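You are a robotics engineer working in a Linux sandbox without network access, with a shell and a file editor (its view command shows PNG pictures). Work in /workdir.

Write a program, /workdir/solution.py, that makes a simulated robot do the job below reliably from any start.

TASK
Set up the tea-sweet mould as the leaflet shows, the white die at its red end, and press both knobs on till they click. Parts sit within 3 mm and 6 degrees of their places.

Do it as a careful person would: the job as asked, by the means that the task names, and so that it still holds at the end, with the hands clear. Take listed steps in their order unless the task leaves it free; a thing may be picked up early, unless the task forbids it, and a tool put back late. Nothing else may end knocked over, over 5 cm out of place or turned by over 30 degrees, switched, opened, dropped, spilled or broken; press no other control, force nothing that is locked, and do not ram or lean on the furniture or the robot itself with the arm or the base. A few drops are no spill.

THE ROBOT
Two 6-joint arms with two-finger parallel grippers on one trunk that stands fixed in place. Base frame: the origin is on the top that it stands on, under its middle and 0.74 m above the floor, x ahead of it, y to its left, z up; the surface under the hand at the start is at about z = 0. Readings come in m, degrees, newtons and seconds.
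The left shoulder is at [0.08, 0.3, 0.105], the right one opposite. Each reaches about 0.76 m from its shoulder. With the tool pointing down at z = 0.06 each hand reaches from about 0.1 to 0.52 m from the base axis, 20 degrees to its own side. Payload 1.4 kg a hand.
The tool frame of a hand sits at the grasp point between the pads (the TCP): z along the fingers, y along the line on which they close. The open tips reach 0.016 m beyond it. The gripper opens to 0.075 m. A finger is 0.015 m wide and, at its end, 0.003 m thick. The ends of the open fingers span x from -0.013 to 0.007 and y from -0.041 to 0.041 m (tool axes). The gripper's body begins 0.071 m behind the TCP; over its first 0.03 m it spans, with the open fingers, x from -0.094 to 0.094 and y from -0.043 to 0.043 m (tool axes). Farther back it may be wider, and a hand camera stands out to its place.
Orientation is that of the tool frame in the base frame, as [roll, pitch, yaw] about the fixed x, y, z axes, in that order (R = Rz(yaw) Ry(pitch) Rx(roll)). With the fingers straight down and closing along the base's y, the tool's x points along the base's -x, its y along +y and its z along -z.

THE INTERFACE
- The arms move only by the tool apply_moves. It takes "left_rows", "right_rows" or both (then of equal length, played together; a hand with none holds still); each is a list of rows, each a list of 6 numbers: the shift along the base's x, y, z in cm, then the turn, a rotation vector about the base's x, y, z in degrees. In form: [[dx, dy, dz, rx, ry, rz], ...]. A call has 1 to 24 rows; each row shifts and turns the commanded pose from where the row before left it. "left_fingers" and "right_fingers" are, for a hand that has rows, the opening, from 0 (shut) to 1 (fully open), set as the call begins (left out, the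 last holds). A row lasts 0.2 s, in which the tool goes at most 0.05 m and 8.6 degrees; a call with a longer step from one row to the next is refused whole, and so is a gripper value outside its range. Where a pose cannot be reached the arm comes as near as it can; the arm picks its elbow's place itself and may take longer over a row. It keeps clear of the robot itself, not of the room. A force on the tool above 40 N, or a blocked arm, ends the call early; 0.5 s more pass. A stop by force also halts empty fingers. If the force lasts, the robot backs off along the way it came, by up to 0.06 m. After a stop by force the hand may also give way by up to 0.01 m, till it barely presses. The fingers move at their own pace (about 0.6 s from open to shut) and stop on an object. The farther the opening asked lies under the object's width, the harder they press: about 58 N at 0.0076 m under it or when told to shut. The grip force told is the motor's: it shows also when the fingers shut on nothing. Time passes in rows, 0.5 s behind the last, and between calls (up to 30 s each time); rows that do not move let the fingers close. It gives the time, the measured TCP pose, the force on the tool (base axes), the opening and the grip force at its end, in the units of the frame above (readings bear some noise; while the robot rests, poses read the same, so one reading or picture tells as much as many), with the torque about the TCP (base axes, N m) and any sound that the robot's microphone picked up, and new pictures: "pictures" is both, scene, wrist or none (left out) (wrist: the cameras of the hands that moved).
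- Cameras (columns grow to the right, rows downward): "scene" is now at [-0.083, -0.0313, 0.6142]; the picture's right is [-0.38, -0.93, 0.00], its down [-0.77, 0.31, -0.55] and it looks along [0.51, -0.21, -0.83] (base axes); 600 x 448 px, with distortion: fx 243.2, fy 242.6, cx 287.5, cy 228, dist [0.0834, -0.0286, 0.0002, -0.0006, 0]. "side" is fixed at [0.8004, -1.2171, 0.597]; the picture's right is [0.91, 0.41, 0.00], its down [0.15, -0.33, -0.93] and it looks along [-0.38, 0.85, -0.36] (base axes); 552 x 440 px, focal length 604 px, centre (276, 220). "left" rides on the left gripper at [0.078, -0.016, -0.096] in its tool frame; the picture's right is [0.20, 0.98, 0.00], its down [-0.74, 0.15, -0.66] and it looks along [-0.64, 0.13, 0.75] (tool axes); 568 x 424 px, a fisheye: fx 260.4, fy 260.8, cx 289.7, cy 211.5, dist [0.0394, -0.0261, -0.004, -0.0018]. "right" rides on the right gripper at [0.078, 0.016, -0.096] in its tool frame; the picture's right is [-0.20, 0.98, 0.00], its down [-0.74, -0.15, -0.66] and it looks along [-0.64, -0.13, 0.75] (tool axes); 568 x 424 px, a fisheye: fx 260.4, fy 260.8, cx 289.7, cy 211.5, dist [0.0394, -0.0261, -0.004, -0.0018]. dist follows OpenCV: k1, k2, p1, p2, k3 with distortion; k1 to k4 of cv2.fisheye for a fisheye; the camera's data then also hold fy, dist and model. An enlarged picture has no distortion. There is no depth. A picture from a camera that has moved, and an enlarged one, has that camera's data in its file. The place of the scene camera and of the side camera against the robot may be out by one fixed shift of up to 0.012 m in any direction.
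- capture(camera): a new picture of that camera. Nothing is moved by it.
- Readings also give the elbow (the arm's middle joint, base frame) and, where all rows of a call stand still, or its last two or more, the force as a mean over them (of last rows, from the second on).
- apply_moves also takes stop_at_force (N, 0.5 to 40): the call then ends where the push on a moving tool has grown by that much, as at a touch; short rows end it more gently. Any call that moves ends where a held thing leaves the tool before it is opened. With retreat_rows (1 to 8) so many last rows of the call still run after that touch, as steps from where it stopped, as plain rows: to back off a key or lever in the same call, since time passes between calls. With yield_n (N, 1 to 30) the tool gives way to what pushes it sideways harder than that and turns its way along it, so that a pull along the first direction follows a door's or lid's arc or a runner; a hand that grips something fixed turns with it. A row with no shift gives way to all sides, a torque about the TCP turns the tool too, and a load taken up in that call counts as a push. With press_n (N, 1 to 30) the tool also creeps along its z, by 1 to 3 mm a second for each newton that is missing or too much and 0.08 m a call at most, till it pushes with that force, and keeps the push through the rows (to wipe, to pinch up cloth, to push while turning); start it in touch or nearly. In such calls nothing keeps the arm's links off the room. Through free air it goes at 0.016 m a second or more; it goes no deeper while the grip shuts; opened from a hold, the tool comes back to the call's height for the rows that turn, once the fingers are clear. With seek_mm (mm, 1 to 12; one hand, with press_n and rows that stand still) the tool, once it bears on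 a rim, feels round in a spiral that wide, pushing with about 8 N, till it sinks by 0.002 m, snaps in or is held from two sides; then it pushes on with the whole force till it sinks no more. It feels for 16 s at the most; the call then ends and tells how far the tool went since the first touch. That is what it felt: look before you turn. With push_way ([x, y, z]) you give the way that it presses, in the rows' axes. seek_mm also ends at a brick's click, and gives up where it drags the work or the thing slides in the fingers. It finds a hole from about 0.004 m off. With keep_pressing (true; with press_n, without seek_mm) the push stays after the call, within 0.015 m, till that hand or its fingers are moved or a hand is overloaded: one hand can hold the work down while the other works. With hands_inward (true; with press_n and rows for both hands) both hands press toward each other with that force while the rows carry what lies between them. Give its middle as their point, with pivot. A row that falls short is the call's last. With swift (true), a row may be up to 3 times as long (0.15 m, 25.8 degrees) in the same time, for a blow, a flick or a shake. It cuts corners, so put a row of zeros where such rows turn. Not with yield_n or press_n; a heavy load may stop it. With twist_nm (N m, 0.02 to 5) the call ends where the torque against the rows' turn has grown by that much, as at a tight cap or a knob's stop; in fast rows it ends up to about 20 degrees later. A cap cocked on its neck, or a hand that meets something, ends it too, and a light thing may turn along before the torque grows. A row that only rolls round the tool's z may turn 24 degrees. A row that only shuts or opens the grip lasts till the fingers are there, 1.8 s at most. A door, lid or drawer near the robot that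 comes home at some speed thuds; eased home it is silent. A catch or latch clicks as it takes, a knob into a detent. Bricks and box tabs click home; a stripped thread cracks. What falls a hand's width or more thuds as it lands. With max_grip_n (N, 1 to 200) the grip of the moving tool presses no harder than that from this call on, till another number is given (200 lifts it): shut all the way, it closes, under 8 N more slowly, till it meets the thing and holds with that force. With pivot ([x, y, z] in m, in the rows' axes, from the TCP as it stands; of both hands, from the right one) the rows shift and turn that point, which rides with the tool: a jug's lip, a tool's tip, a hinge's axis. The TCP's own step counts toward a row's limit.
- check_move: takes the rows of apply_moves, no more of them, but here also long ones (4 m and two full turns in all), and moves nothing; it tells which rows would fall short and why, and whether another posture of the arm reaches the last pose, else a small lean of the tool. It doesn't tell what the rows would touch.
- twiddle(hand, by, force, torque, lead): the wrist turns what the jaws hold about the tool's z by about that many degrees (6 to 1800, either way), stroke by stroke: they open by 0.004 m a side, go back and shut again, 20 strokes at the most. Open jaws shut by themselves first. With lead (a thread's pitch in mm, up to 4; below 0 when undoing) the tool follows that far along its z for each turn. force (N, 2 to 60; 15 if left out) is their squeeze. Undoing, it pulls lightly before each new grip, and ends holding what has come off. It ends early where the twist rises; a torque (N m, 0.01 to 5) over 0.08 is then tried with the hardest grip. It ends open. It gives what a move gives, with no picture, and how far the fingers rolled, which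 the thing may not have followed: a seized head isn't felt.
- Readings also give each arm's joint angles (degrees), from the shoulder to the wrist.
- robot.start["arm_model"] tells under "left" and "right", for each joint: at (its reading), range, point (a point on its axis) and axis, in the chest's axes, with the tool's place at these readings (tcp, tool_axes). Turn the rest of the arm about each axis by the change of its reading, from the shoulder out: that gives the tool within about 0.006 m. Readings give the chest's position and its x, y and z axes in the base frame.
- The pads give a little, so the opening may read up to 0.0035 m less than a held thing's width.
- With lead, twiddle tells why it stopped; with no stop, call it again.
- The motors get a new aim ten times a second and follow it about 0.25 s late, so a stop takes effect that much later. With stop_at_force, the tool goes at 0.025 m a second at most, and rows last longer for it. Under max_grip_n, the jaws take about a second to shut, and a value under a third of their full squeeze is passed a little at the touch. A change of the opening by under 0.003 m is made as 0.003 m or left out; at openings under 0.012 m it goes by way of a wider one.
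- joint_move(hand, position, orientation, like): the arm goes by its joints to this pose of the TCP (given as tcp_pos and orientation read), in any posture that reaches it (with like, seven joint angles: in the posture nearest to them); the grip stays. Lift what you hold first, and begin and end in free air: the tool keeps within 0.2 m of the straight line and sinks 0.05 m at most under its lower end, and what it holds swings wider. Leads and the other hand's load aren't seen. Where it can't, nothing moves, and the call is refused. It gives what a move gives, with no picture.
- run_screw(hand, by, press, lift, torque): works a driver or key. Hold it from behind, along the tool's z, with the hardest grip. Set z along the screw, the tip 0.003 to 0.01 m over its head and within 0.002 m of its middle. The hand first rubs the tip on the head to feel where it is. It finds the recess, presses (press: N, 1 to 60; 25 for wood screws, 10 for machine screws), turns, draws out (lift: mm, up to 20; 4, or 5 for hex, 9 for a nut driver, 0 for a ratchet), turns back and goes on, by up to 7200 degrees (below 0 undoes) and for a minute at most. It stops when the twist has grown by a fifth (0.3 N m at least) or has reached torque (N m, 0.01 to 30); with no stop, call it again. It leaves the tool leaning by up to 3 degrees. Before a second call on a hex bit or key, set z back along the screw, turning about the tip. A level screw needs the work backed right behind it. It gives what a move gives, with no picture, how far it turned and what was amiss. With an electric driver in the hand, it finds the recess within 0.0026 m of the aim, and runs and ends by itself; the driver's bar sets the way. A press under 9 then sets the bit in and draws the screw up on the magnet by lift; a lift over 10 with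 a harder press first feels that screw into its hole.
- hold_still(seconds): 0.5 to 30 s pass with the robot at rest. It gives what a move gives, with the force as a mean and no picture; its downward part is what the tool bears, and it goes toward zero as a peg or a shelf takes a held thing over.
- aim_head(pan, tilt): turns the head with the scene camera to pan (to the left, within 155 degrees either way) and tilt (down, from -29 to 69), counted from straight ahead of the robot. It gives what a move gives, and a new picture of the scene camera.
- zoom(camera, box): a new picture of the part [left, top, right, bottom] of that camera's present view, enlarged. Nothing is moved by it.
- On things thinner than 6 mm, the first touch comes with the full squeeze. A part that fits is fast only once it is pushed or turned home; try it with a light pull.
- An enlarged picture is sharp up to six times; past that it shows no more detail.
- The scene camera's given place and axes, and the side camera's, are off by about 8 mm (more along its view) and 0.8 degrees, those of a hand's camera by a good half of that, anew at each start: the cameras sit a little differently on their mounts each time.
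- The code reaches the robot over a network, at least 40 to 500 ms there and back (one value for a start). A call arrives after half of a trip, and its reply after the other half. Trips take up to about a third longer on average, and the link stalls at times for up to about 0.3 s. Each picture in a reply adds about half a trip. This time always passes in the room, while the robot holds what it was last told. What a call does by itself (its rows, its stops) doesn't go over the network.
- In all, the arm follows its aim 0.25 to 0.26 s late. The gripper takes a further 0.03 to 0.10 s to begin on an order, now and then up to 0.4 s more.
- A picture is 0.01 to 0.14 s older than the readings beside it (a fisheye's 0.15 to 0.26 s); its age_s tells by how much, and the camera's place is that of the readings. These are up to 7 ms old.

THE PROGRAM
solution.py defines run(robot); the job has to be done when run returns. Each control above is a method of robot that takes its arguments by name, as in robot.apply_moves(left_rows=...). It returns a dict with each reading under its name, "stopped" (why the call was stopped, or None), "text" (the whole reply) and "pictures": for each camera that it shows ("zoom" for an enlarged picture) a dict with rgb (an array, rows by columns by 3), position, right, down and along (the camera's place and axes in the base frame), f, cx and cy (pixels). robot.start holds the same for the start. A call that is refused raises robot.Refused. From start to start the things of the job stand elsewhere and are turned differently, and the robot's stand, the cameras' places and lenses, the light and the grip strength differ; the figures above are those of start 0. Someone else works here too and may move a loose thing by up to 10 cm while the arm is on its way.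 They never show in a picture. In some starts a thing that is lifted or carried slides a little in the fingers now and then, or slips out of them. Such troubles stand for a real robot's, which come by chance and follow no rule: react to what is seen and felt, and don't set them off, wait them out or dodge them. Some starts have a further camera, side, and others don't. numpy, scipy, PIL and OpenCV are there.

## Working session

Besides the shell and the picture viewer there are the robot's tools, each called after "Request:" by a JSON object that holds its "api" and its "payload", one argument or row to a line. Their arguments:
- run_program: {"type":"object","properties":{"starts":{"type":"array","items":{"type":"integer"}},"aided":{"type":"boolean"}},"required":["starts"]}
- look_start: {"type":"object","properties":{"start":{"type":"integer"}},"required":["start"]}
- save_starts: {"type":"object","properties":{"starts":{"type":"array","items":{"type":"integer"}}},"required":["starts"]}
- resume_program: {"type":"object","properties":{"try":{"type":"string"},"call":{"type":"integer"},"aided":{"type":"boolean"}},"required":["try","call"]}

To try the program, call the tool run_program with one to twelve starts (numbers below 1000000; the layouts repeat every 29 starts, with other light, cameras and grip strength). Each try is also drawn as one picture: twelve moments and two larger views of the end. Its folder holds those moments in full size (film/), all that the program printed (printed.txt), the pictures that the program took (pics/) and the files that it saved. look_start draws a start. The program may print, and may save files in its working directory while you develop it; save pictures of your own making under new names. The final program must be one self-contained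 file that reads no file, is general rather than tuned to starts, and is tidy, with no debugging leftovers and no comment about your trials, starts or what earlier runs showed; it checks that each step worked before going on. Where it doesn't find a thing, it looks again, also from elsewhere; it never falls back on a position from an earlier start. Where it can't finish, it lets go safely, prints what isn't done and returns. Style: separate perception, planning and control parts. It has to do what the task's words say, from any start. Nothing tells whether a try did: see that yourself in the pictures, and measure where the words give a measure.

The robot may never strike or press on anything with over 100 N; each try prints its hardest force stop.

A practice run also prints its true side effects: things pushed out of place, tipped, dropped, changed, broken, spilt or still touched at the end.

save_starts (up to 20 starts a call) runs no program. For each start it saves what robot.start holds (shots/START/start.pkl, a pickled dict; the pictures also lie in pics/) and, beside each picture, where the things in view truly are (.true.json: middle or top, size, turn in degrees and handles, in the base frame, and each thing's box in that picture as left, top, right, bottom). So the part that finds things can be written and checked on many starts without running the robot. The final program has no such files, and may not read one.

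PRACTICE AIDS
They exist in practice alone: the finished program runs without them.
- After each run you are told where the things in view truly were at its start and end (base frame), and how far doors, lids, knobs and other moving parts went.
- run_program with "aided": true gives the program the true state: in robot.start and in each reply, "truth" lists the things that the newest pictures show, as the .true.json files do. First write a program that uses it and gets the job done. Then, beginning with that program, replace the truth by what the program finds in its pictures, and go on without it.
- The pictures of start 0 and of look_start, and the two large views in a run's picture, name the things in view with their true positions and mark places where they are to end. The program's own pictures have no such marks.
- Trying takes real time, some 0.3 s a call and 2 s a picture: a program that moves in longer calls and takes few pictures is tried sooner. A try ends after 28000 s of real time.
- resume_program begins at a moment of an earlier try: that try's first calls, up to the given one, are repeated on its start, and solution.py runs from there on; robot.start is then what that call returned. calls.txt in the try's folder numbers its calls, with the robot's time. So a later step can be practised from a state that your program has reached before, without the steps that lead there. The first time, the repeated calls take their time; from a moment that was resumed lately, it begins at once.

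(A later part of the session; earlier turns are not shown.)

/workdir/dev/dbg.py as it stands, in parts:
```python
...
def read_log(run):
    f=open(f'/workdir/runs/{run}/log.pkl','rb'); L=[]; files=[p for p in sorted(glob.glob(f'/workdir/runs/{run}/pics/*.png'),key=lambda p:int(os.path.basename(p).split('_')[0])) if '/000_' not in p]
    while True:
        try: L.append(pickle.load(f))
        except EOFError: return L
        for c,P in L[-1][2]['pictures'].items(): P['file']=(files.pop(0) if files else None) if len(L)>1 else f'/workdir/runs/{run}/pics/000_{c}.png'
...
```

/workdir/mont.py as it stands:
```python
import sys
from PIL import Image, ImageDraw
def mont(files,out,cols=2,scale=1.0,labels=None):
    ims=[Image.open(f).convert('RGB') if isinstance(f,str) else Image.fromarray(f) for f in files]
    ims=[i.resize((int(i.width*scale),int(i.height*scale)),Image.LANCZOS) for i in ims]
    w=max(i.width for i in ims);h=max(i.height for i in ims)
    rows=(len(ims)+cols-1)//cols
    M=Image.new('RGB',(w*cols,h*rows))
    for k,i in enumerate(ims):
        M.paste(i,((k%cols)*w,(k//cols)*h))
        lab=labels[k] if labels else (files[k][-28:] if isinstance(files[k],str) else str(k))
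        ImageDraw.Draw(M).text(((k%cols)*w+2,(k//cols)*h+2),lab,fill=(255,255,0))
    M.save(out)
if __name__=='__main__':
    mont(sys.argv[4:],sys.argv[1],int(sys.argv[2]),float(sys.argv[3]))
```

```bash
cd /workdir; grep -n "" runs/013_start60/dbg.txt | sed -n '/plan board/,$p' | cut -c1-260 | head -70
```

```text
201:[315 633s] plan board: right 1.11 [ 25.26  25.54  95.87  53.2   79.11 -66.33] tilt 10.0 [-1.74  0.   11.97] None
202:[319 638s] look board: 0.88 [ 401.2  -147.11    9.46] [-1.04  3.02 -0.32] 1.0
203:[319 638s] plan board: right 0.54 [ 25.74  25.62  95.84  53.1   79.14 -65.92] tilt 10.0 [-1.74  0.   11.97] None
204:[321 645s] settle: [1.75 0.14 3.63] [-0.11 -0.41 -0.25  0.02 -0.02 -0.03] [-0.   -0.28 -0.04  0.09 -0.19 -0.21]
205:[322 649s] settle: [-0.94 -0.48  0.5 ] [-0.05 -0.19  0.15  0.12 -0.12 -0.12] [ 0.05 -0.07  0.08  0.08 -0.18 -0.19]
206:[324 649s] look board: 0.73 [ 401.7  -147.79    9.87] [ 0.51 -0.68  0.41] 1.0
207:[327 657s] grip: 53.6 55.5 [0.45 0.62 1.58]
208:[330 661s] inspect board: (353, 374) [ 0.45 -0.38 -0.11 -0.59 -0.27  0.13] (494, 565) [-0.61  0.38 -0.58 -0.56  0.54  0.37]
209:[332 669s] settle: [-0.8   0.17 -2.83] [-0.02  0.54  0.13  0.02 -0.29 -0.28] [ 0.08  0.03  0.01  0.02 -0.12 -0.13]
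210:[333 673s] settle: [-1.39 -1.22 -2.7 ] [0.01 0.35 0.29 0.11 0.05 0.03] [ 0.09 -0.25 -0.06  0.    0.02  0.01]
211:[335 673s] inspect board: (348, 372) [ 0.02 -0.03 -0.11 -0.31  0.01  0.04] (25, 25) [-0.07 -0.8   0.33 -0.06  0.02 -0.14]
212:[335 673s] aim: 2.12 [-1.18  1.13 37.51  0.79  0.58  0.12]
213:[336 677s] settle: [ 0.47  0.74 -0.75] [-0.07  0.18 -0.   -0.17 -0.23 -0.12] [ 0.08 -0.42 -0.2  -0.05 -0.   -0.01]
214:[338 677s] inspect board: (354, 372) [-0.04  0.01  0.01 -0.07  0.02 -0.  ] (41, 41) [-0.13  0.18  0.19  0.02  0.02 -0.14]
215:[338 677s] aim: 1.6 [ 1.13  0.22 39.51  0.22 -0.13  0.23]
216:[339 682s] settle: [-1.29 -1.21 -0.98] [ 0.02  0.06  0.17  0.24  0.08 -0.05] [ 0.12 -0.51 -0.2   0.03  0.11  0.05]
217:[340 686s] settle: [-0.58  0.08  0.06] [ 0.07 -0.11  0.08  0.02 -0.06 -0.12] [ 0.11 -0.54 -0.28 -0.09  0.07  0.08]
218:[342 686s] inspect board: (351, 372) [-0.01 -0.02  0.   -0.04 -0.01  0.  ] (33, 33) [-0.14  0.17 -0.11  0.02 -0.    0.01]
219:[342 686s] aim: 1.79 [ 0.32  1.14 40.61  0.07 -0.05  0.19]
220:[344 692s] entered: 24.17 [-0.04  0.07 24.17  0.05  0.24 -0.11] [1.1, 2.0, -0.9]
221:[346 699s] pushed: 0.86 [-0.84 -0.39  0.87 -0.34  0.12 -0.09] [-0.2, 0.2, -1.3]
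222:[351 705s] check board: (486, 502) (128, 132) [-1.73 -0.5  -0.55  0.64 -0.28  0.1 ] [0.68]
223:[351 705s] checkpoint: 2
224:[351 705s] plan knob: right 1.79 [-36.52  -7.32 133.47  43.81  92.39  22.66] tilt 10.0 [-1.74  0.    9.47] None
225:[356 714s] look knob: 0.91 [ 243.04 -427.25   17.46] [ 3.61 -1.85  0.98] 1.0
226:[356 714s] plan knob: right 1.28 [-36.51  -6.49 132.51  44.2   92.88  25.79] tilt 10.0 [-1.74  0.    9.47] None
227:[359 723s] settle: [ 3.17 -2.67  5.18] [ 0.15 -0.36 -0.92  0.27  0.33  0.17] [ 0.07 -0.49 -0.33 -0.1   0.1   0.14]
228:[360 727s] settle: [ 1.17 -0.67  1.82] [ 0.12 -0.02 -0.42  0.23  0.14  0.11] [-0.   -0.31  0.14 -0.24 -0.07  0.05]
229:[362 727s] look knob: 0.92 [ 243.31 -426.26   18.07] [0.28 1.   0.61] 1.0
230:[365 737s] grip: 24.6 56.3 [ 0.49 -0.45  0.74]
231:[369 743s] inspect knob: (135, 141) [ 0.3  -0.53 -1.27  0.27  0.32 -0.05] (271, 353) [ 0.23  1.83 -0.86 -0.68  1.27  0.74]
232:[370 748s] settle: [-0.38 -0.65 -1.09] [ 0.01 -0.1   0.39 -0.21  0.05 -0.02] [-0.06 -0.3   0.34 -0.35 -0.13 -0.  ]
233:[371 752s] settle: [-0.08 -0.64  0.41] [-0.03 -0.06 -0.01  0.14  0.06  0.05] [-0.07 -0.25  0.15 -0.24 -0.16  0.  ]
234:[373 752s] inspect knob: (134, 141) [ 0.07  0.02 -0.01 -0.02 -0.31  0.01] (231, 274) [ 0.74  0.9  -0.5   0.06  0.14 -0.27]
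235:[373 752s] aim: 1.95 [-0.32  1.89 16.87 -0.04 -0.09  0.18]
236:[374 757s] settle: [0.56 0.06 0.58] [-0.   -0.01 -0.11  0.02  0.14  0.01] [-0.05 -0.22  0.15 -0.31 -0.19 -0.02]
237:[376 757s] inspect knob: (137, 142) [ 0.1  -0.01 -0.07 -0.03 -0.29  0.  ] (236, 278) [ 0.14 -0.25 -0.04  0.02  0.01 -0.07]
238:[376 757s] aim: 0.87 [ 0.77 -0.09 16.97 -0.1  -0.37  0.04]
239:[377 762s] settle: [0.22 0.02 0.86] [ 0.02 -0.14  0.01 -0.04  0.12  0.07] [-0.05 -0.21  0.21 -0.32 -0.26 -0.02]
240:[378 766s] settle: [ 1.1   0.22 -0.12] [-0.1   0.24 -0.31  0.12 -0.01 -0.15] [-0.06 -0.14  0.21 -0.3  -0.31 -0.06]
241:[380 766s] inspect knob: (136, 143) [ 0.04  0.   -0.01 -0.01 -0.16 -0.01] (231, 275) [-0.23 -0.23 -0.11 -0.   -0.01 -0.01]
242:[380 766s] aim: 1.2 [ 0.92 -0.72 16.34 -0.   -0.12  0.07]
243:[381 771s] entered: 5.03 [ 1.16  0.02  5.02 -0.02 -0.14 -0.23] [-0.7, -0.3, -1.0]
244:[382 774s] pushed: 0.8 [ 1.63 -0.42  0.78  0.11 -0.52  0.09] [1.7, 3.2, 2.7]
245:[383 779s] reply: None ['heard: snap'] ['heard']
246:[383 779s] pressed: -3.25 [ 1.84  0.32 -3.23 -0.02 -4.43  0.21] [-1.5, -3.5, 24.6]
247:[388 785s] check knob: (147, 153) (156, 186) [ 0.73  0.67 -0.38 -0.48 -0.17  0.04] [0.76]
248:[388 785s] checkpoint: 1
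249:[388 785s] plan knob: right 1.61 [-45.83   3.46 122.79  42.77  87.69  -4.81] tilt 10.0 [-1.74  0.    9.47] None
250:[392 794s] track knob: 0.04 [(0.55, 114), (0.51, 50)]
251:[393 794s] look knob: 0.54 [ 358.23 -512.23   22.81] [111.21 -19.91   4.65] 0.0
252:[393 794s] plan knob: right 7.65 [-20.7   20.73 106.28  48.78 133.01  82.92] tilt -45.0 [7.07 0.   7.7 ] None
253:[395 800s] track knob: 0.16 [(0.65, 99), (0.59, 114)]
254:[396 800s] look knob: 0.72 [ 282.36 -449.98   32.17] [-75.87  62.25   9.36] 0.01
255:[396 800s] MISHAP: Mishap('no hand can take the knob')
256:[400 805s] mould again: 54 658 [-80.35 -17.72   0.     0.01  -0.01  -0.08]
257:[406 805s] survey:
258:[406 805s] MISHAP: Mishap('no hand can take the knob')
259:[408 805s] mould again: 47 660 [-80.31 -15.96   0.01  -0.     0.03   1.06]
260:[414 805s] survey:
261:[414 805s] MISHAP: Mishap('no hand can take the knob')
262:[416 805s] mould again: 51 659 [-83.65   3.03  -0.01  -0.01   0.02  -0.01]
263:[422 805s] survey:
264:[422 805s] MISHAP: Mishap('no hand can take the knob')
265:[424 805s] mould again: 55 658 [-81.25 -10.89   0.01  -0.03   0.04   0.1 ]
266:[430 805s] survey:
267:[430 805s] MISHAP: Mishap('no hand can take the knob')
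268:[432 805s] mould again: 62 659 [-87.49  -1.78   0.03  -0.03   0.08   0.33]
269:[438 805s] survey:
270:[438 805s] MISHAP: Mishap('no hand can take the knob')
```

View /workdir/runs/013_start60/film.png

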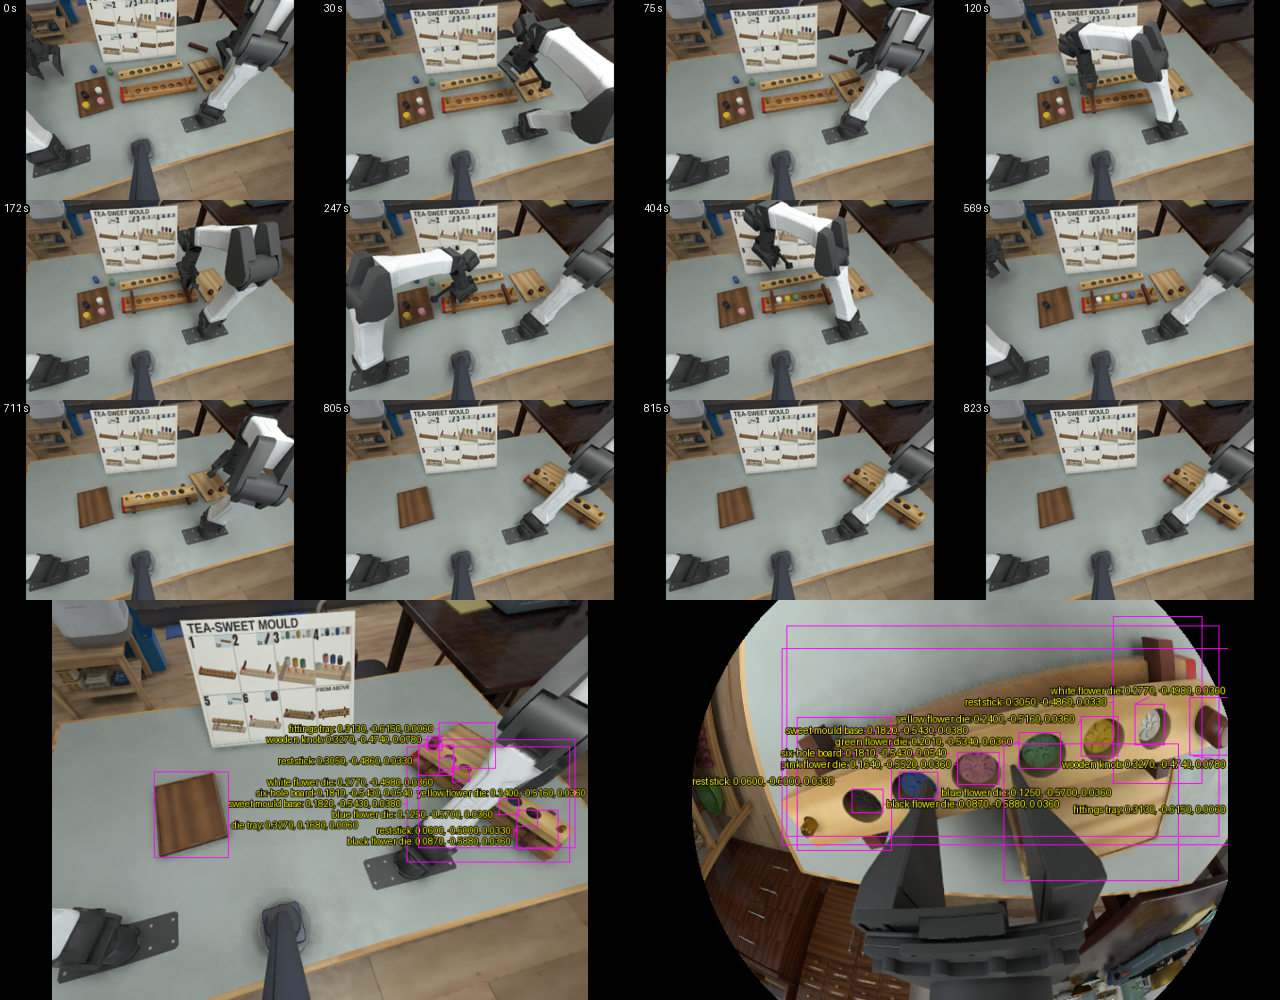

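```bash
cd /workdir; cat dev/env.py; cat > dev/calls.py <<'E'
exec(open('/workdir/dev/env.py').read())
run,a,b=sys.argv[1],int(sys.argv[2]),int(sys.argv[3]); L=read_log(run)
for i in range(a,min(b+1,len(L))):
    n,k,r=L[i]
    if n in('capture','zoom'): print(i,n); continue
    h='left' if 'left_rows' in k or k.get('hand')=='left' else 'right'
    rows=np.array(k.get(h+'_rows',[[0]*6]))
    print(i,n,h,len(rows),'sum',rows.sum(0).round(2),{x:y for x,y in k.items() if 'rows' not in x and x not in('like','orientation')},'->',r.get('t'),np.array(r.get(h+'_tcp_pos',[0]))*1000,r.get(h+'_contact_force'),r.get(h+'_gripper_width'),r.get('stopped'),r.get('heard'),r.get('refused'))
E
python dev/calls.py 013_start60 380 392; python dev/calls.py 013_start58 405 440 | cut -c1-300
```

```text
import sys,glob,pickle,time
sys.path.insert(0,'/workdir'); sys.path.insert(0,'/workdir/dev')
from dbg import *
STATE["out"]="/workdir/v/dbg"
for _f in sorted(glob.glob('/workdir/src/*.py')): exec(compile(''.join(l if '#FINAL' not in l else '\n' for l in open(_f)),_f,'exec'))
from mont import mont
np.set_printoptions(linewidth=200,suppress=True,precision=2)
S6=np.array([1e3]*3+[180/np.pi]*3)
def load(run):
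    L=pickle.load(open(f'/workdir/runs/{run}/log.pkl','rb')); out=[]; last=None
    for n,k,r in L:
        if 'right_tcp_pos' in r: last=r
        for c,P in r.get('pictures',{}).items(): out.append((k.get('camera',c),c=='zoom',P,last,n))
    return L,out
def overlay(v,items,sc=1.5,crop=None):
    im=np.clip(v.image-4,0,255); im=np.where((v.hidden>0)[...,None],im*.75+[30,0,30],im).astype(np.uint8); im=cv2.resize(im,None,fx=sc,fy=sc,interpolation=cv2.INTER_CUBIC)
    for shape,T in items:
        for q in project_edges(v,T,shape)[1]: cv2.circle(im,tuple((((q+.5)*sc-.5)*8).round().astype(int).tolist()),6,(0,255,255),-1,cv2.LINE_AA,3)
    if crop is not None: im=im[int(crop[1]*sc):int(crop[3]*sc),int(crop[0]*sc):int(crop[2]*sc)]
    return im
PAL={"table":(90,130,130),"white":(255,255,255),"black":(0,0,0),"blue":(0,0,255),"green":(0,220,0),"pink":(255,130,220),"yellow":(255,255,0),"rosewood":(130,0,40),"tray wood":(90,60,20),"mould wood":(230,120,30),"light wood":(230,200,130),"red":(255,0,0)}
def classes(v): return sum(v.share(c)[...,None]*np.array(PAL[c]) for c in COLOURS).astype(np.uint8)
380 zoom
381 apply_moves right 21 sum [-0.07  0.02 -1.24 -0.12  0.09 -0.04] {} -> 770.8 [282.7  13.5  93.3] [-0.7, -0.3, -1.0] 0.0246 None None None
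382 apply_moves right 14 sum [-0.  -0.  -0.7 -0.   0.   0. ] {} -> 774.2 [283.3  13.7  89.1] [1.7, 3.2, 2.7] 0.0246 None None None
383 apply_moves right 20 sum [0. 0. 0. 0. 0. 0.] {'press_n': 25, 'push_way': [0, 0, -1]} -> 778.8 [282.4  13.9  85.4] [-1.5, -3.5, 24.6] 0.0246 None snap None
384 apply_moves right 2 sum [-0.07  0.04  0.01  0.38  0.09  0.06] {} -> 779.7 [282.4  14.2  85.3] [-2.1, -2.6, 24.2] 0.0246 None None None
385 apply_moves right 4 sum [0. 0. 0. 0. 0. 0.] {'right_fingers': 0.4392577600560493} -> 781.1 [283.9  16.4  81. ] [-3.5, -2.7, 22.7] 0.0325 None None None
386 apply_moves right 15 sum [ 0.15  0.25  4.56  0.53 -0.1  -0.04] {} -> 784.6 [284.7  16.   84.1] [-3.7, -3.3, 1.7] 0.0325 None None None
387 capture
388 zoom
389 apply_moves right 24 sum [ -1.06 -49.56  -0.83  -4.27   3.42 -94.3 ] {} -> 790.9 [ 323.1 -470.2   85.4] [8.1, 4.6, 5.6] 0.0333 None None None
390 apply_moves right 4 sum [-2.06 -1.35 -3.05  0.01  0.13 -4.94] {} -> 792.2 [ 314.8 -480.2   83. ] [9.2, 10.6, 23.8] 0.0336 None None None
391 apply_moves right 4 sum [0. 0. 0. 0. 0. 0.] {'right_fingers': 0.6392577600560493} -> 793.8 [ 315.  -481.6   84.4] [7.8, 8.5, 22.4] 0.0464 None None None
392 capture
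405 apply_moves right 2 sum [ 0. -0.  0.  0.  0.  0.] {} -> 826.6 [152.3  10.8  87.1] [-1.5, -1.7, 1.1] 0.0246 None None None
406 apply_moves right 7 sum [ 0.58  0.97 -3.56  1.17 -0.95 -0.31] {} -> 828.8 [154.7  11.9  84.5] [-3.8, -5.9, 23.5] 0.0246 None None None
407 joint_move right 1 sum [0 0 0 0 0 0] {'hand': 'right', 'position': [0.15815263037570626, 0.020318027027416037, 0.05135005153533967]} -> 829.5 [153.9  12.1  85.2] [-0.9, -4.7, 22.0] 0.0246 None None None
408 apply_moves right 5 sum [0.   0.01 3.37 0.   0.   0.  ] {} -> 831.1 [154.2  12.3  86.5] [-3.2, -8.1, -1.2] 0.0246 None None None
409 apply_moves right 24 sum [ 0.06 -0.06 -4.83  0.27  0.06  0.09] {} -> 836.5 [154.1  11.7  81.4] [-2.7, -8.7, 28.3] 0.0246 None None None
410 apply_moves right 4 sum [-0.06  0.05 -0.05 -0.27 -0.06 -0.09] {} -> 837.9 [153.3  12.1  81.3] [-3.2, -9.6, 27.6] 0.0246 None None None
411 apply_moves right 2 sum [-0.48 -0.82  4.5   1.68  0.02  0.12] {} -> 838.9 [153.   12.6  86.8] [0.2, -0.6, 1.4] 0.0246 None None None
412 apply_moves right 8 sum [ 0.49  0.82 -3.   -1.68 -0.02 -0.13] {} -> 841.2 [154.8  13.   84.6] [-2.5, -5.6, 21.1] 0.0246 None None None
413 joint_move right 1 sum [0 0 0 0 0 0] {'hand': 'right', 'position': [0.15815263037570626, 0.020318027027416037, 0.05135005153533967]} -> 842.0 [153.8  13.5  84.2] [-1.9, -7.0, 18.9] 0.0246 None None None
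414 apply_moves right 5 sum [0.   0.01 3.27 0.   0.   0.  ] {} -> 843.6 [154.5  13.4  85.6] [-3.2, -7.0, 0.0] 0.0246 None None None
415 apply_moves right 24 sum [ 0.05 -0.05 -4.72  0.24  0.06  0.08] {} -> 849.0 [154.5  13.2  80.8] [-2.6, -8.9, 28.5] 0.0246 None None None
416 apply_moves right 3 sum [-0.05  0.04 -0.04 -0.24 -0.06 -0.08] {} -> 850.1 [154.   13.3  80.7] [-3.2, -11.5, 27.7] 0.0246 None None None
417 apply_moves right 2 sum [-0.41 -0.7   4.44  1.96 -0.07  0.22] {} -> 851.1 [154.2  13.2  86.1] [-0.7, 0.5, 2.2] 0.0246 None None None
418 apply_moves right 8 sum [ 0.42  0.7  -2.94 -1.96  0.07 -0.23] {} -> 853.5 [154.   14.4  84.1] [-0.7, -2.8, 21.7] 0.0246 None None None
419 joint_move right 1 sum [0 0 0 0 0 0] {'hand': 'right', 'position': [0.15815263037570626, 0.020318027027416037, 0.05135005153533967]} -> 854.2 [154.9  14.2  84.2] [-2.4, -5.7, 21.7] 0.0246 None None None
420 apply_moves right 24 sum [ 0.05 -0.05 -1.46  0.24  0.06  0.08] {} -> 859.6 [154.4  14.1  80.5] [-3.9, -9.8, 26.3] 0.0246 None None None
421 apply_moves right 3 sum [-0.05  0.04 -0.04 -0.24 -0.06 -0.08] {} -> 860.8 [154.4  14.1  80.5] [-3.4, -9.9, 26.1] 0.0246 None None None
422 apply_moves right 2 sum [-0.37 -0.62  4.42  2.   -0.28  0.25] {} -> 861.8 [155.2  14.2  85.3] [-1.5, -4.6, 0.3] 0.0246 None None None
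423 apply_moves right 8 sum [ 0.38  0.62 -2.92 -2.    0.28 -0.25] {} -> 864.1 [161.5  32.8  85.2] [0.0, -0.6, 17.3] 0.0244 None pop None
424 joint_move right 1 sum [0 0 0 0 0 0] {'hand': 'right', 'position': [0.15815263037570626, 0.020318027027416037, 0.05135005153533967]} -> 864.9 [160.8  33.4  85.2] [0.4, -2.0, 15.6] 0.0244 None None None
425 apply_moves right 6 sum [ 0.    0.01  3.3  -0.   -0.    0.  ] {} -> 866.7 [159.7  28.1  86.3] [0.3, -2.8, -1.4] 0.0244 None None None
426 apply_moves right 24 sum [ 0.05 -0.05 -4.76  0.24  0.06  0.08] {} -> 872.1 [160.6  29.8  80.7] [-2.4, -6.1, 23.1] 0.0244 None None None
427 apply_moves right 3 sum [-0.05  0.04 -0.04 -0.24 -0.06 -0.08] {} -> 873.3 [160.2  29.9  80.2] [-2.6, -6.5, 22.4] 0.0244 None None None
428 apply_moves right 2 sum [ 0.21  0.96  4.39  5.13 -1.31 -0.04] {} -> 874.3 [161.6  29.9  86.1] [-0.8, -0.6, 4.1] 0.0244 None None None
429 apply_moves right 8 sum [-0.2  -0.96 -2.89 -5.13  1.32  0.03] {} -> 876.6 [161.1  29.6  84.3] [-0.8, -0.8, 19.0] 0.0239 None None None
430 joint_move right 1 sum [0 0 0 0 0 0] {'hand': 'right', 'position': [0.15815263037570626, 0.020318027027416037, 0.05135005153533967]} -> 877.4 [161.   29.7  84.4] [-0.1, -1.4, 17.0] 0.0239 None None None
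431 apply_moves right 5 sum [0.   0.01 3.24 0.   0.   0.  ] {} -> 879.0 [158.1  22.1  87.4] [-2.2, -6.7, -1.2] 0.0239 None None None
432 apply_moves right 24 sum [ 0.06 -0.06 -4.69  0.27  0.06  0.09] {} -> 884.4 [159.3  24.3  80.2] [-2.5, -6.5, 23.6] 0.0239 None None None
433 apply_moves right 4 sum [-0.06  0.05 -0.05 -0.27 -0.06 -0.09] {} -> 885.7 [158.8  24.5  80.1] [-2.4, -6.6, 24.0] 0.0239 None None None
434 apply_moves right 2 sum [ 0.07  0.42  4.38  4.03 -1.14 -0.01] {} -> 886.7 [158.5  24.6  86.3] [1.0, 0.4, 4.4] 0.0239 None None None
435 apply_moves right 8 sum [-0.06 -0.42 -2.88 -4.03  1.14  0.01] {} -> 889.1 [159.3  22.9  84.2] [-1.1, -2.6, 19.9] 0.0239 None None None
436 joint_move right 1 sum [0 0 0 0 0 0] {'hand': 'right', 'position': [0.15815263037570626, 0.020318027027416037, 0.05135005153533967]} -> 889.9 [158.7  23.2  84.1] [-2.5, -3.9, 17.5] 0.0239 None None None
437 apply_moves right 5 sum [0.   0.01 3.22 0.   0.   0.  ] {} -> 891.5 [158.1  19.9  86.8] [-3.3, -4.3, -0.2] 0.0239 None None None
438 apply_moves right 24 sum [ 0.06 -0.06 -4.68  0.27  0.06  0.09] {} -> 896.8 [158.7  23.   80.5] [-2.6, -7.0, 25.6] 0.0239 None None None
439 apply_moves right 4 sum [-0.06  0.05 -0.05 -0.27 -0.06 -0.09] {} -> 898.2 [158.6  23.2  80.4] [-1.5, -6.4, 24.3] 0.0239 None None None
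440 apply_moves right 2 sum [ 0.05  0.29  4.41  3.85 -1.07  0.18] {} -> 899.2 [157.9  23.7  85.8] [1.7, 0.2, 5.4] 0.0239 None None None
```

```bash
cd /workdir; for s in 41 58 60 64 65; do echo "== $s"; grep -E "pressed|heard|entered|pushed" runs/013_start$s/dbg.txt | tail -7 | cut -c1-200; done; grep -n "MISHAP" runs/013_start58/dbg.txt | head -2;  python dev/calls.py 013_start58 394 404 | cut -c1-300
```

```text
== 41
[352 747s] pushed: -0.39 [ 0.27 -0.32 -0.39 -0.29  0.05 -0.29] [1.0, 0.0, 2.8]
[381 805s] entered: 23.4 [ 0.4   0.03 23.41 -0.12 -0.2  -0.02] [-0.7, -0.3, -2.4]
[383 811s] pushed: 0.89 [ 0.51  0.05  0.89 -0.23 -0.39 -0.24] [-2.5, -1.1, -1.7]
[418 885s] entered: 4.22 [ 0.63  0.72  4.2  -0.05 -0.12 -0.27] [-1.4, -1.2, -1.4]
[419 888s] pushed: 1.2 [ 0.67  0.25  1.17 -0.08 -0.72 -0.26] [2.2, 4.8, 2.6]
[420 893s] reply: None ['heard: snap'] ['heard']
[420 893s] pressed: -3.95 [ 1.41  0.43 -4.01 -0.28 -4.81 -0.32] [-1.7, -3.1, 24.0]
== 58
[319 662s] entered: 23.24 [-0.93  0.07 23.24 -0.13  0.25 -0.13] [-1.6, -0.1, -3.7]
[321 668s] pushed: 1.32 [-0.42  0.4   1.34 -0.41 -0.45 -0.01] [-1.7, -0.8, 0.7]
[356 743s] entered: 4.21 [ 0.9  -0.44  4.21 -0.24  0.02 -0.03] [1.1, 1.2, -0.3]
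[357 746s] pushed: 1.35 [ 0.76  0.33  1.35 -0.26 -0.38 -0.12] [-0.1, -0.9, 2.2]
[358 751s] reply: None ['heard: snap'] ['heard']
[358 751s] pressed: -3.12 [ 0.81  0.52 -3.04 -0.29 -3.88 -0.09] [-1.4, -2.2, 24.9]
[423 864s] reply: None ['heard: pop', 'stops so far: 3, the hardest at 52 N'] ['heard', 'stops so far']
== 60
[310 626s] pushed: -1.06 [ 1.31 -0.26 -0.98 -0.1  -0.6   0.05] [0.7, 0.5, 2.2]
[344 692s] entered: 24.17 [-0.04  0.07 24.17  0.05  0.24 -0.11] [1.1, 2.0, -0.9]
[346 699s] pushed: 0.86 [-0.84 -0.39  0.87 -0.34  0.12 -0.09] [-0.2, 0.2, -1.3]
[381 771s] entered: 5.03 [ 1.16  0.02  5.02 -0.02 -0.14 -0.23] [-0.7, -0.3, -1.0]
[382 774s] pushed: 0.8 [ 1.63 -0.42  0.78  0.11 -0.52  0.09] [1.7, 3.2, 2.7]
[383 779s] reply: None ['heard: snap'] ['heard']
[383 779s] pressed: -3.25 [ 1.84  0.32 -3.23 -0.02 -4.43  0.21] [-1.5, -3.5, 24.6]
== 64
[364 836s] pushed: -1.03 [ 0.89 -0.57 -1.01 -0.29 -0.05 -0.1 ] [-0.7, 0.2, -0.4]
[398 909s] entered: 24.84 [ 0.48  0.12 24.83  0.06  0.03  0.1 ] [-0.1, 0.6, -2.1]
[400 916s] pushed: 0.95 [ 0.61  0.19  0.94 -0.43  0.08  0.21] [1.1, 0.1, 0.5]
[433 992s] entered: 3.86 [ 0.84 -0.12  3.85  0.17 -0.26 -0.1 ] [2.0, 3.1, 1.3]
[434 995s] pushed: 0.91 [ 1.08  0.69  0.88 -0.15 -0.52  0.07] [0.2, 0.7, 1.7]
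[435 1000s] reply: None ['heard: snap'] ['heard']
[435 1000s] pressed: -3.91 [ 2.52  0.21 -3.92 -0.42 -4.52 -0.03] [-2.1, -2.0, 25.1]
== 65
[419 892s] pushed: -0.46 [ 0.51 -0.24 -0.46 -0.07  0.1  -0.27] [-0.2, 0.2, 0.6]
[448 953s] entered: 24.19 [ 0.61  1.14 24.18  0.12  0.03  0.08] [0.6, 0.6, -2.1]
[450 960s] pushed: 0.89 [-0.7   0.55  0.9  -0.09  0.12 -0.15] [0.4, 0.4, 0.7]
[480 1028s] entered: 5.1 [ 0.44  0.51  5.09 -0.11 -0.23 -0.07] [-1.4, -2.4, -0.4]
[481 1032s] pushed: 0.79 [-0.16  0.07  0.79  0.2  -0.21  0.18] [1.1, 2.9, 2.5]
[482 1036s] reply: None ['heard: snap'] ['heard']
[482 1036s] pressed: -3.26 [-0.04  0.61 -3.21  0.65 -3.99  0.22] [-1.4, -2.4, 25.5]
236:[360 753s] MISHAP: Mishap('the right arm was stopped: stopped in row 1 (right hand): the force on the tool passed its limit at 40 N (the readings are from after the stop); the commanded pose is now the measured one')
263:[388 798s] MISHAP: Mishap('something holds the right hand back')
394 apply_moves right 2 sum [-0.21 -0.63  5.02  2.39 -0.7   0.05] {} -> None [0] None None None None row 1 steps farther than a row can; nothing moved
395 apply_moves right 2 sum [0. 0. 0. 0. 0. 0.] {} -> 810.3 [156.1  13.9  86.4] [-3.0, -9.1, 29.9] 0.0244 None None None
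396 apply_moves right 7 sum [ 0.22  0.63 -3.52 -2.39  0.7  -0.05] {} -> 812.1 [153.5  12.1  90.9] [0.0, -1.5, 4.3] 0.0244 stopped in row 6 (right hand): the force on the tool passed its limit at 52 N (the readings are from after the stop); the commanded pose is now the measured one None None
397 apply_moves right 2 sum [ 0. -0.  0.  0.  0.  0.] {} -> 813.1 [154.   12.1  91.1] [-1.1, -2.8, 3.6] 0.0244 None None None
398 apply_moves right 7 sum [ 0.47  0.82 -3.96  0.82 -0.74 -0.28] {} -> 815.2 [155.9  12.5  86.2] [-1.7, -6.2, 28.0] 0.0244 None None None
399 joint_move right 1 sum [0 0 0 0 0 0] {'hand': 'right', 'position': [0.15815263037570626, 0.020318027027416037, 0.05135005153533967]} -> 816.0 [155.1  13.   89.5] [-1.1, -5.4, 23.8] 0.0244 None None None
400 apply_moves right 24 sum [ 0.06 -0.05 -1.45  0.27  0.06  0.09] {} -> 821.4 [155.8  12.6  86.1] [-3.2, -9.2, 28.5] 0.0246 None None None
401 apply_moves right 4 sum [-0.06  0.05 -0.05 -0.27 -0.06 -0.09] {} -> 822.8 [155.8  12.7  86. ] [-3.8, -8.9, 30.9] 0.0246 None None None
402 apply_moves right 2 sum [-0.23 -0.76  4.97  1.98 -0.67 -0.09] {} -> None [0] None None None None row 1 steps farther than a row can; nothing moved
403 apply_moves right 2 sum [0. 0. 0. 0. 0. 0.] {} -> 823.8 [155.8  12.7  86. ] [-3.6, -9.2, 31.1] 0.0246 None None None
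404 apply_moves right 7 sum [ 0.24  0.76 -3.47 -1.98  0.67  0.09] {} -> 825.6 [152.4  10.6  86.9] [-2.1, -2.2, -0.7] 0.0246 stopped in row 6 (right hand): the force on the tool passed its limit at 50 N (the readings are from after the stop); the commanded pose is now the measured one None None
```

```bash
cd /workdir; head -75 runs/013_start63/dbg.txt | cut -c1-230
```

```text
[4 4s] fixtures: 390 402 [1.6697093, 13.958274]
[6 11s] calibration: 476 524 [-5.68 -3.18  9.31  2.7   2.04 -0.96]
[8 15s] calibration: 276 287 [ 0.83  3.96  1.34  0.21  0.14 -0.89]
[10 18s] calibration: 505 544 [-3.99 -1.46  1.38 -0.11  0.62  0.  ]
[12 22s] calibration: 557 576 [ 0.41 -0.83 -1.93 -0.38  0.17  0.02]
[14 28s] calibration: 297 327 [-1.8  -1.94  2.01 -0.33  0.28  0.11]
[16 32s] calibration: 543 582 [ 0.77  2.15 -1.   -0.54 -0.13 -0.29]
[16 32s] calibrated: 6 6 [-0.28 -0.02  0.56  3.13 -0.42 -1.57] [ 3.81 -5.54  6.46 -0.12 -0.15 -0.47] [262.65 -95.48] -89.48
[19 37s] register: 395 402 [ 9.46 11.97 -3.58 -1.12  0.2   0.03]
[21 37s] mould again: 573 577 [-0.03 -0.08  0.01 -0.14 -0.04 -0.03]
[27 37s] finds board: [(0.9, 372.0, -73.0, 10.0, 1), (0.35, 357.0, -426.0, 10.0, 1)]
[27 37s] finds stick: [(0.82, 301.0, -383.0, 18.0, 1), (0.79, 473.0, -342.0, 11.0, 1)]
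[27 37s] finds knob: [(0.89, 221.0, -322.0, 20.0, 1), (0.89, 237.0, -415.0, 20.0, 1)]
[27 37s] finds white die: [(0.86, 344.0, 175.0, 26.0, 1), (0.44, 124.0, -394.0, 14.0, 0), (0.39, 69.0, -410.0, 19.0, 1)]
[27 37s] finds yellow die: [(0.89, 279.0, 236.0, 26.0, 1), (0.43, 267.0, -267.0, 42.0, 0), (0.41, 265.0, 57.0, 47.0, 1)]
[27 37s] finds green die: [(0.87, 405.0, 178.0, 26.0, 1)]
[27 37s] finds pink die: [(0.75, 148.0, 88.0, 19.0, 1)]
[27 37s] finds blue die: [(0.88, 402.0, 242.0, 26.0, 1), (0.46, -2.0, -4.0, 26.0, 1), (0.46, 14.0, -39.0, 26.0, 1)]
[27 37s] finds black die: [(0.81, 340.0, 239.0, 26.0, 1), (0.49, 64.0, -262.0, 14.0, 0), (0.44, 186.0, -716.0, 21.0, 0)]
[27 37s] survey:
[30 50s] calibration: 567 578 [ 8.67  7.57 25.27  0.17 -3.36  0.03]
[32 57s] calibration: 275 297 [ 1.14 -1.29  1.95 -0.19 -1.31 -0.22]
[34 62s] calibration: 406 416 [ 4.29 -2.03  3.87 -0.04 -0.7   0.28]
[36 65s] calibration: 412 422 [-3.12  3.58  0.93  0.09  0.57  0.25]
[38 67s] calibration: 543 578 [-3.44  3.63  0.14 -0.18  0.43  0.36]
[40 70s] calibration: 375 396 [ 1.44 -2.19 -0.13  0.02 -0.23 -0.52]
[40 70s] calibrated: 6 6 [ 0.33  1.36 -1.01  2.71  2.01 -0.75] [ 0.47 -5.59 12.86  0.09 -0.4   0.17] [270.24 -92.95] -90.4
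[40 70s] plan stick: right 2.82 [-30.76   6.27 118.97  51.09  90.41  59.66] tilt 0.0 [19.   0.  14.5] None
[46 82s] look stick: 0.84 [ 296.81 -382.51   12.52] [-4.43  0.15 -5.41] 1.0
[46 82s] plan stick: right 2.2 [-31.2    5.94 120.67  49.72  90.41  59.18] tilt 0.0 [19.   0.  14.5] None
[48 90s] settle: [-0.4   0.02  1.55] [-0.03 -0.1  -0.26  0.41 -0.03 -0.29] [0. 0. 0. 0. 0. 0.]
[50 90s] look stick: 0.81 [ 294.54 -382.54    2.73] [-2.27 -0.02 -9.79] 1.0
[50 90s] plan stick: right 2.8 [-31.47   6.44 122.54  47.33  90.41  59.05] tilt 0.0 [19.   0.  14.5] None
[53 92s] look stick: 0.8 [ 294.76 -383.8     1.47] [ 0.21 -1.26 -1.26] 1.0
[53 92s] plan stick: right 2.2 [-31.69   6.72 122.56  47.05  90.41  59.  ] tilt 0.0 [19.   0.  14.5] None
[55 100s] settle: [ 0.75 -1.07  0.66] [-0.15  0.   -0.18  0.01 -0.03  0.18] [ 0.02  0.05  0.13 -0.2   0.02  0.15]
[57 100s] look stick: 0.8 [ 293.65 -382.42    0.97] [-1.11  1.39 -0.5 ] 1.0
[59 107s] MISHAP: Mishap('the fingers met something on their way to the stick')
[63 112s] mould again: 572 577 [-0.03 -0.1   0.04 -0.13 -0.03 -0.02]
[69 112s] finds stick: [(0.81, 301.0, -383.0, 18.0, 1)]
[69 112s] survey:
[69 112s] plan stick: right 2.8 [-30.76   6.26 118.98  51.09  90.41  59.69] tilt 0.0 [19.   0.  14.5] None
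[72 117s] look stick: 0.79 [ 294.85 -382.78    3.22] [ -6.4   -0.13 -14.71] 1.0
[72 117s] plan stick: right 2.2 [-31.45   6.52 122.33  47.47  90.41  58.84] tilt 0.0 [19.   0.  14.5] None
[74 125s] settle: [-1.12  0.5   0.02] [-0.01 -0.1   0.11  0.12  0.   -0.27] [ 0.09  0.05  0.22 -0.21  0.03  0.05]
[76 125s] look stick: 0.84 [ 295.27 -382.64    5.59] [0.42 0.14 2.37] 1.0
[79 133s] grip: 15.0 56.3 [-0.39  0.12  3.25]
[83 140s] inspect stick: (110, 114) [ 0.36 -0.72 -8.99 -0.19  0.22 -0.12] (596, 633) [-1.31  0.31  2.64 -0.25  0.26  0.19]
[83 140s] MISHAP: Mishap('the hand has no room to set the stick down')
[87 153s] settle: [ 1.15 -0.1  -0.12] [ 0.08 -0.2   0.26 -0.5   0.    0.19] [ 0.09  0.09  0.16 -0.27  0.03  0.19]
[88 157s] set down: [ 330.02 -509.93    9.6 ] [-1.5, 0.7, 1.6]
[94 167s] mould again: 575 577 [ 1.25 -0.35 -0.01 -0.12 -0.04 -0.21]
[100 167s] survey:
[100 167s] plan stick: right 2.96 [-5.72 24.37 96.09 45.87 89.96 -1.  ] tilt 10.0 [-46.74   0.    15.47] None
[104 174s] look stick: 0.79 [ 479.59 -344.68   -4.73] [  6.74  -2.87 -15.56] 1.0
[104 174s] plan stick: right 2.64 [-6.08 26.91 96.07 43.37 89.81 -1.88] tilt 10.0 [-46.74   0.    15.47] None
[107 183s] settle: [ 0.5  -0.82  1.83] [-0.06 -0.12 -0.26  0.22  0.15  0.1 ] [ 0.05  0.19  0.03 -0.02  0.03  0.09]
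[108 188s] settle: [-0.13  0.84 -2.36] [ 0.1   0.33  0.08 -0.15 -0.05  0.05] [ 0.08  0.25  0.16 -0.13 -0.05  0.05]
[109 188s] track stick: 0.55 [(0.52, 25)]
[110 188s] look stick: 0.56 [ 484.41 -347.13   -7.73] [ 4.82 -2.45 -3.  ] 1.0
[110 188s] plan stick: right 3.07 [ -6.63  19.55 108.16  28.65  89.14  -1.94] tilt 20.0 [-48.42   0.    15.93] None
[113 191s] look stick: 0.74 [ 480.37 -346.3    -2.46] [-4.04  0.83  5.26] 1.0
[113 191s] plan stick: right 2.46 [ -6.55  18.27 108.62  29.48  89.21  -1.75] tilt 20.0 [-48.42   0.    15.93] None
[115 198s] settle: [ 0.96 -0.14  1.89] [-0.06 -0.21 -0.11 -0.02 -0.17 -0.18] [ 0.03  0.09  0.12 -0.06 -0.03  0.02]
[116 202s] settle: [-0.8  -0.04 -1.95] [-0.    0.18  0.19 -0.12  0.05  0.04] [ 0.06  0.2   0.17 -0.05  0.06  0.11]
[117 202s] track stick: 0.51 [(0.45, 24)]
[118 202s] look stick: 0.47 [ 486.41 -346.84   -3.95] [ 6.04 -0.54 -1.48] 1.0
[118 202s] plan stick: right 3.07 [ -6.49  19.6  107.15  29.6   89.29  -1.52] tilt 20.0 [-48.42   0.    15.93] None
[121 205s] look stick: 0.77 [ 480.69 -345.27   -3.54] [-5.72  1.57  0.4 ] 1.0
[121 205s] plan stick: right 2.47 [ -6.4   18.4  108.7   29.26  89.23  -1.69] tilt 20.0 [-48.42   0.    15.93] None
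[123 212s] settle: [-0.6  -0.5  -0.32] [-0.17 -0.04  0.12 -0.02 -0.22 -0.12] [0.06 0.11 0.08 0.01 0.03 0.09]
[124 212s] track stick: 0.5 [(0.49, 29)]
[125 212s] look stick: 0.5 [ 486.65 -346.72   -4.71] [ 5.97 -1.45 -1.17] 1.0
[125 212s] plan stick: right 3.07 [ -6.49  19.72 107.18  29.46  89.24  -1.65] tilt 20.0 [-48.42   0.    15.93] None
[128 215s] look stick: 0.75 [ 480.18 -344.8    -2.85] [-6.47  1.92  1.86] 1.0
```

```bash
cd /workdir; ls runs/013_start63/dbg | head -40; python mont.py v/a.png 1 1 runs/013_start63/dbg/046_look_stick.jpg runs/013_start63/dbg/050_look_stick.jpg runs/013_start63/dbg/110_look_stick.jpg
```

```text
004_fixtures.jpg
006_calibration.jpg
008_calibration.jpg
010_calibration.jpg
012_calibration.jpg
014_calibration.jpg
016_calibration.jpg
019_register.jpg
021_mould_again.jpg
027_survey.jpg
030_calibration.jpg
032_calibration.jpg
034_calibration.jpg
036_calibration.jpg
038_calibration.jpg
040_calibration.jpg
046_look_stick.jpg
050_look_stick.jpg
053_look_stick.jpg
057_look_stick.jpg
063_mould_again.jpg
069_survey.jpg
072_look_stick.jpg
076_look_stick.jpg
083_inspect_stick.jpg
094_mould_again.jpg
100_survey.jpg
104_look_stick.jpg
110_look_stick.jpg
113_look_stick.jpg
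118_look_stick.jpg
121_look_stick.jpg
125_look_stick.jpg
128_look_stick.jpg
132_mould_again.jpg
138_survey.jpg
141_look_stick.jpg
146_look_stick.jpg
149_look_stick.jpg
154_lost_stick.jpg
```

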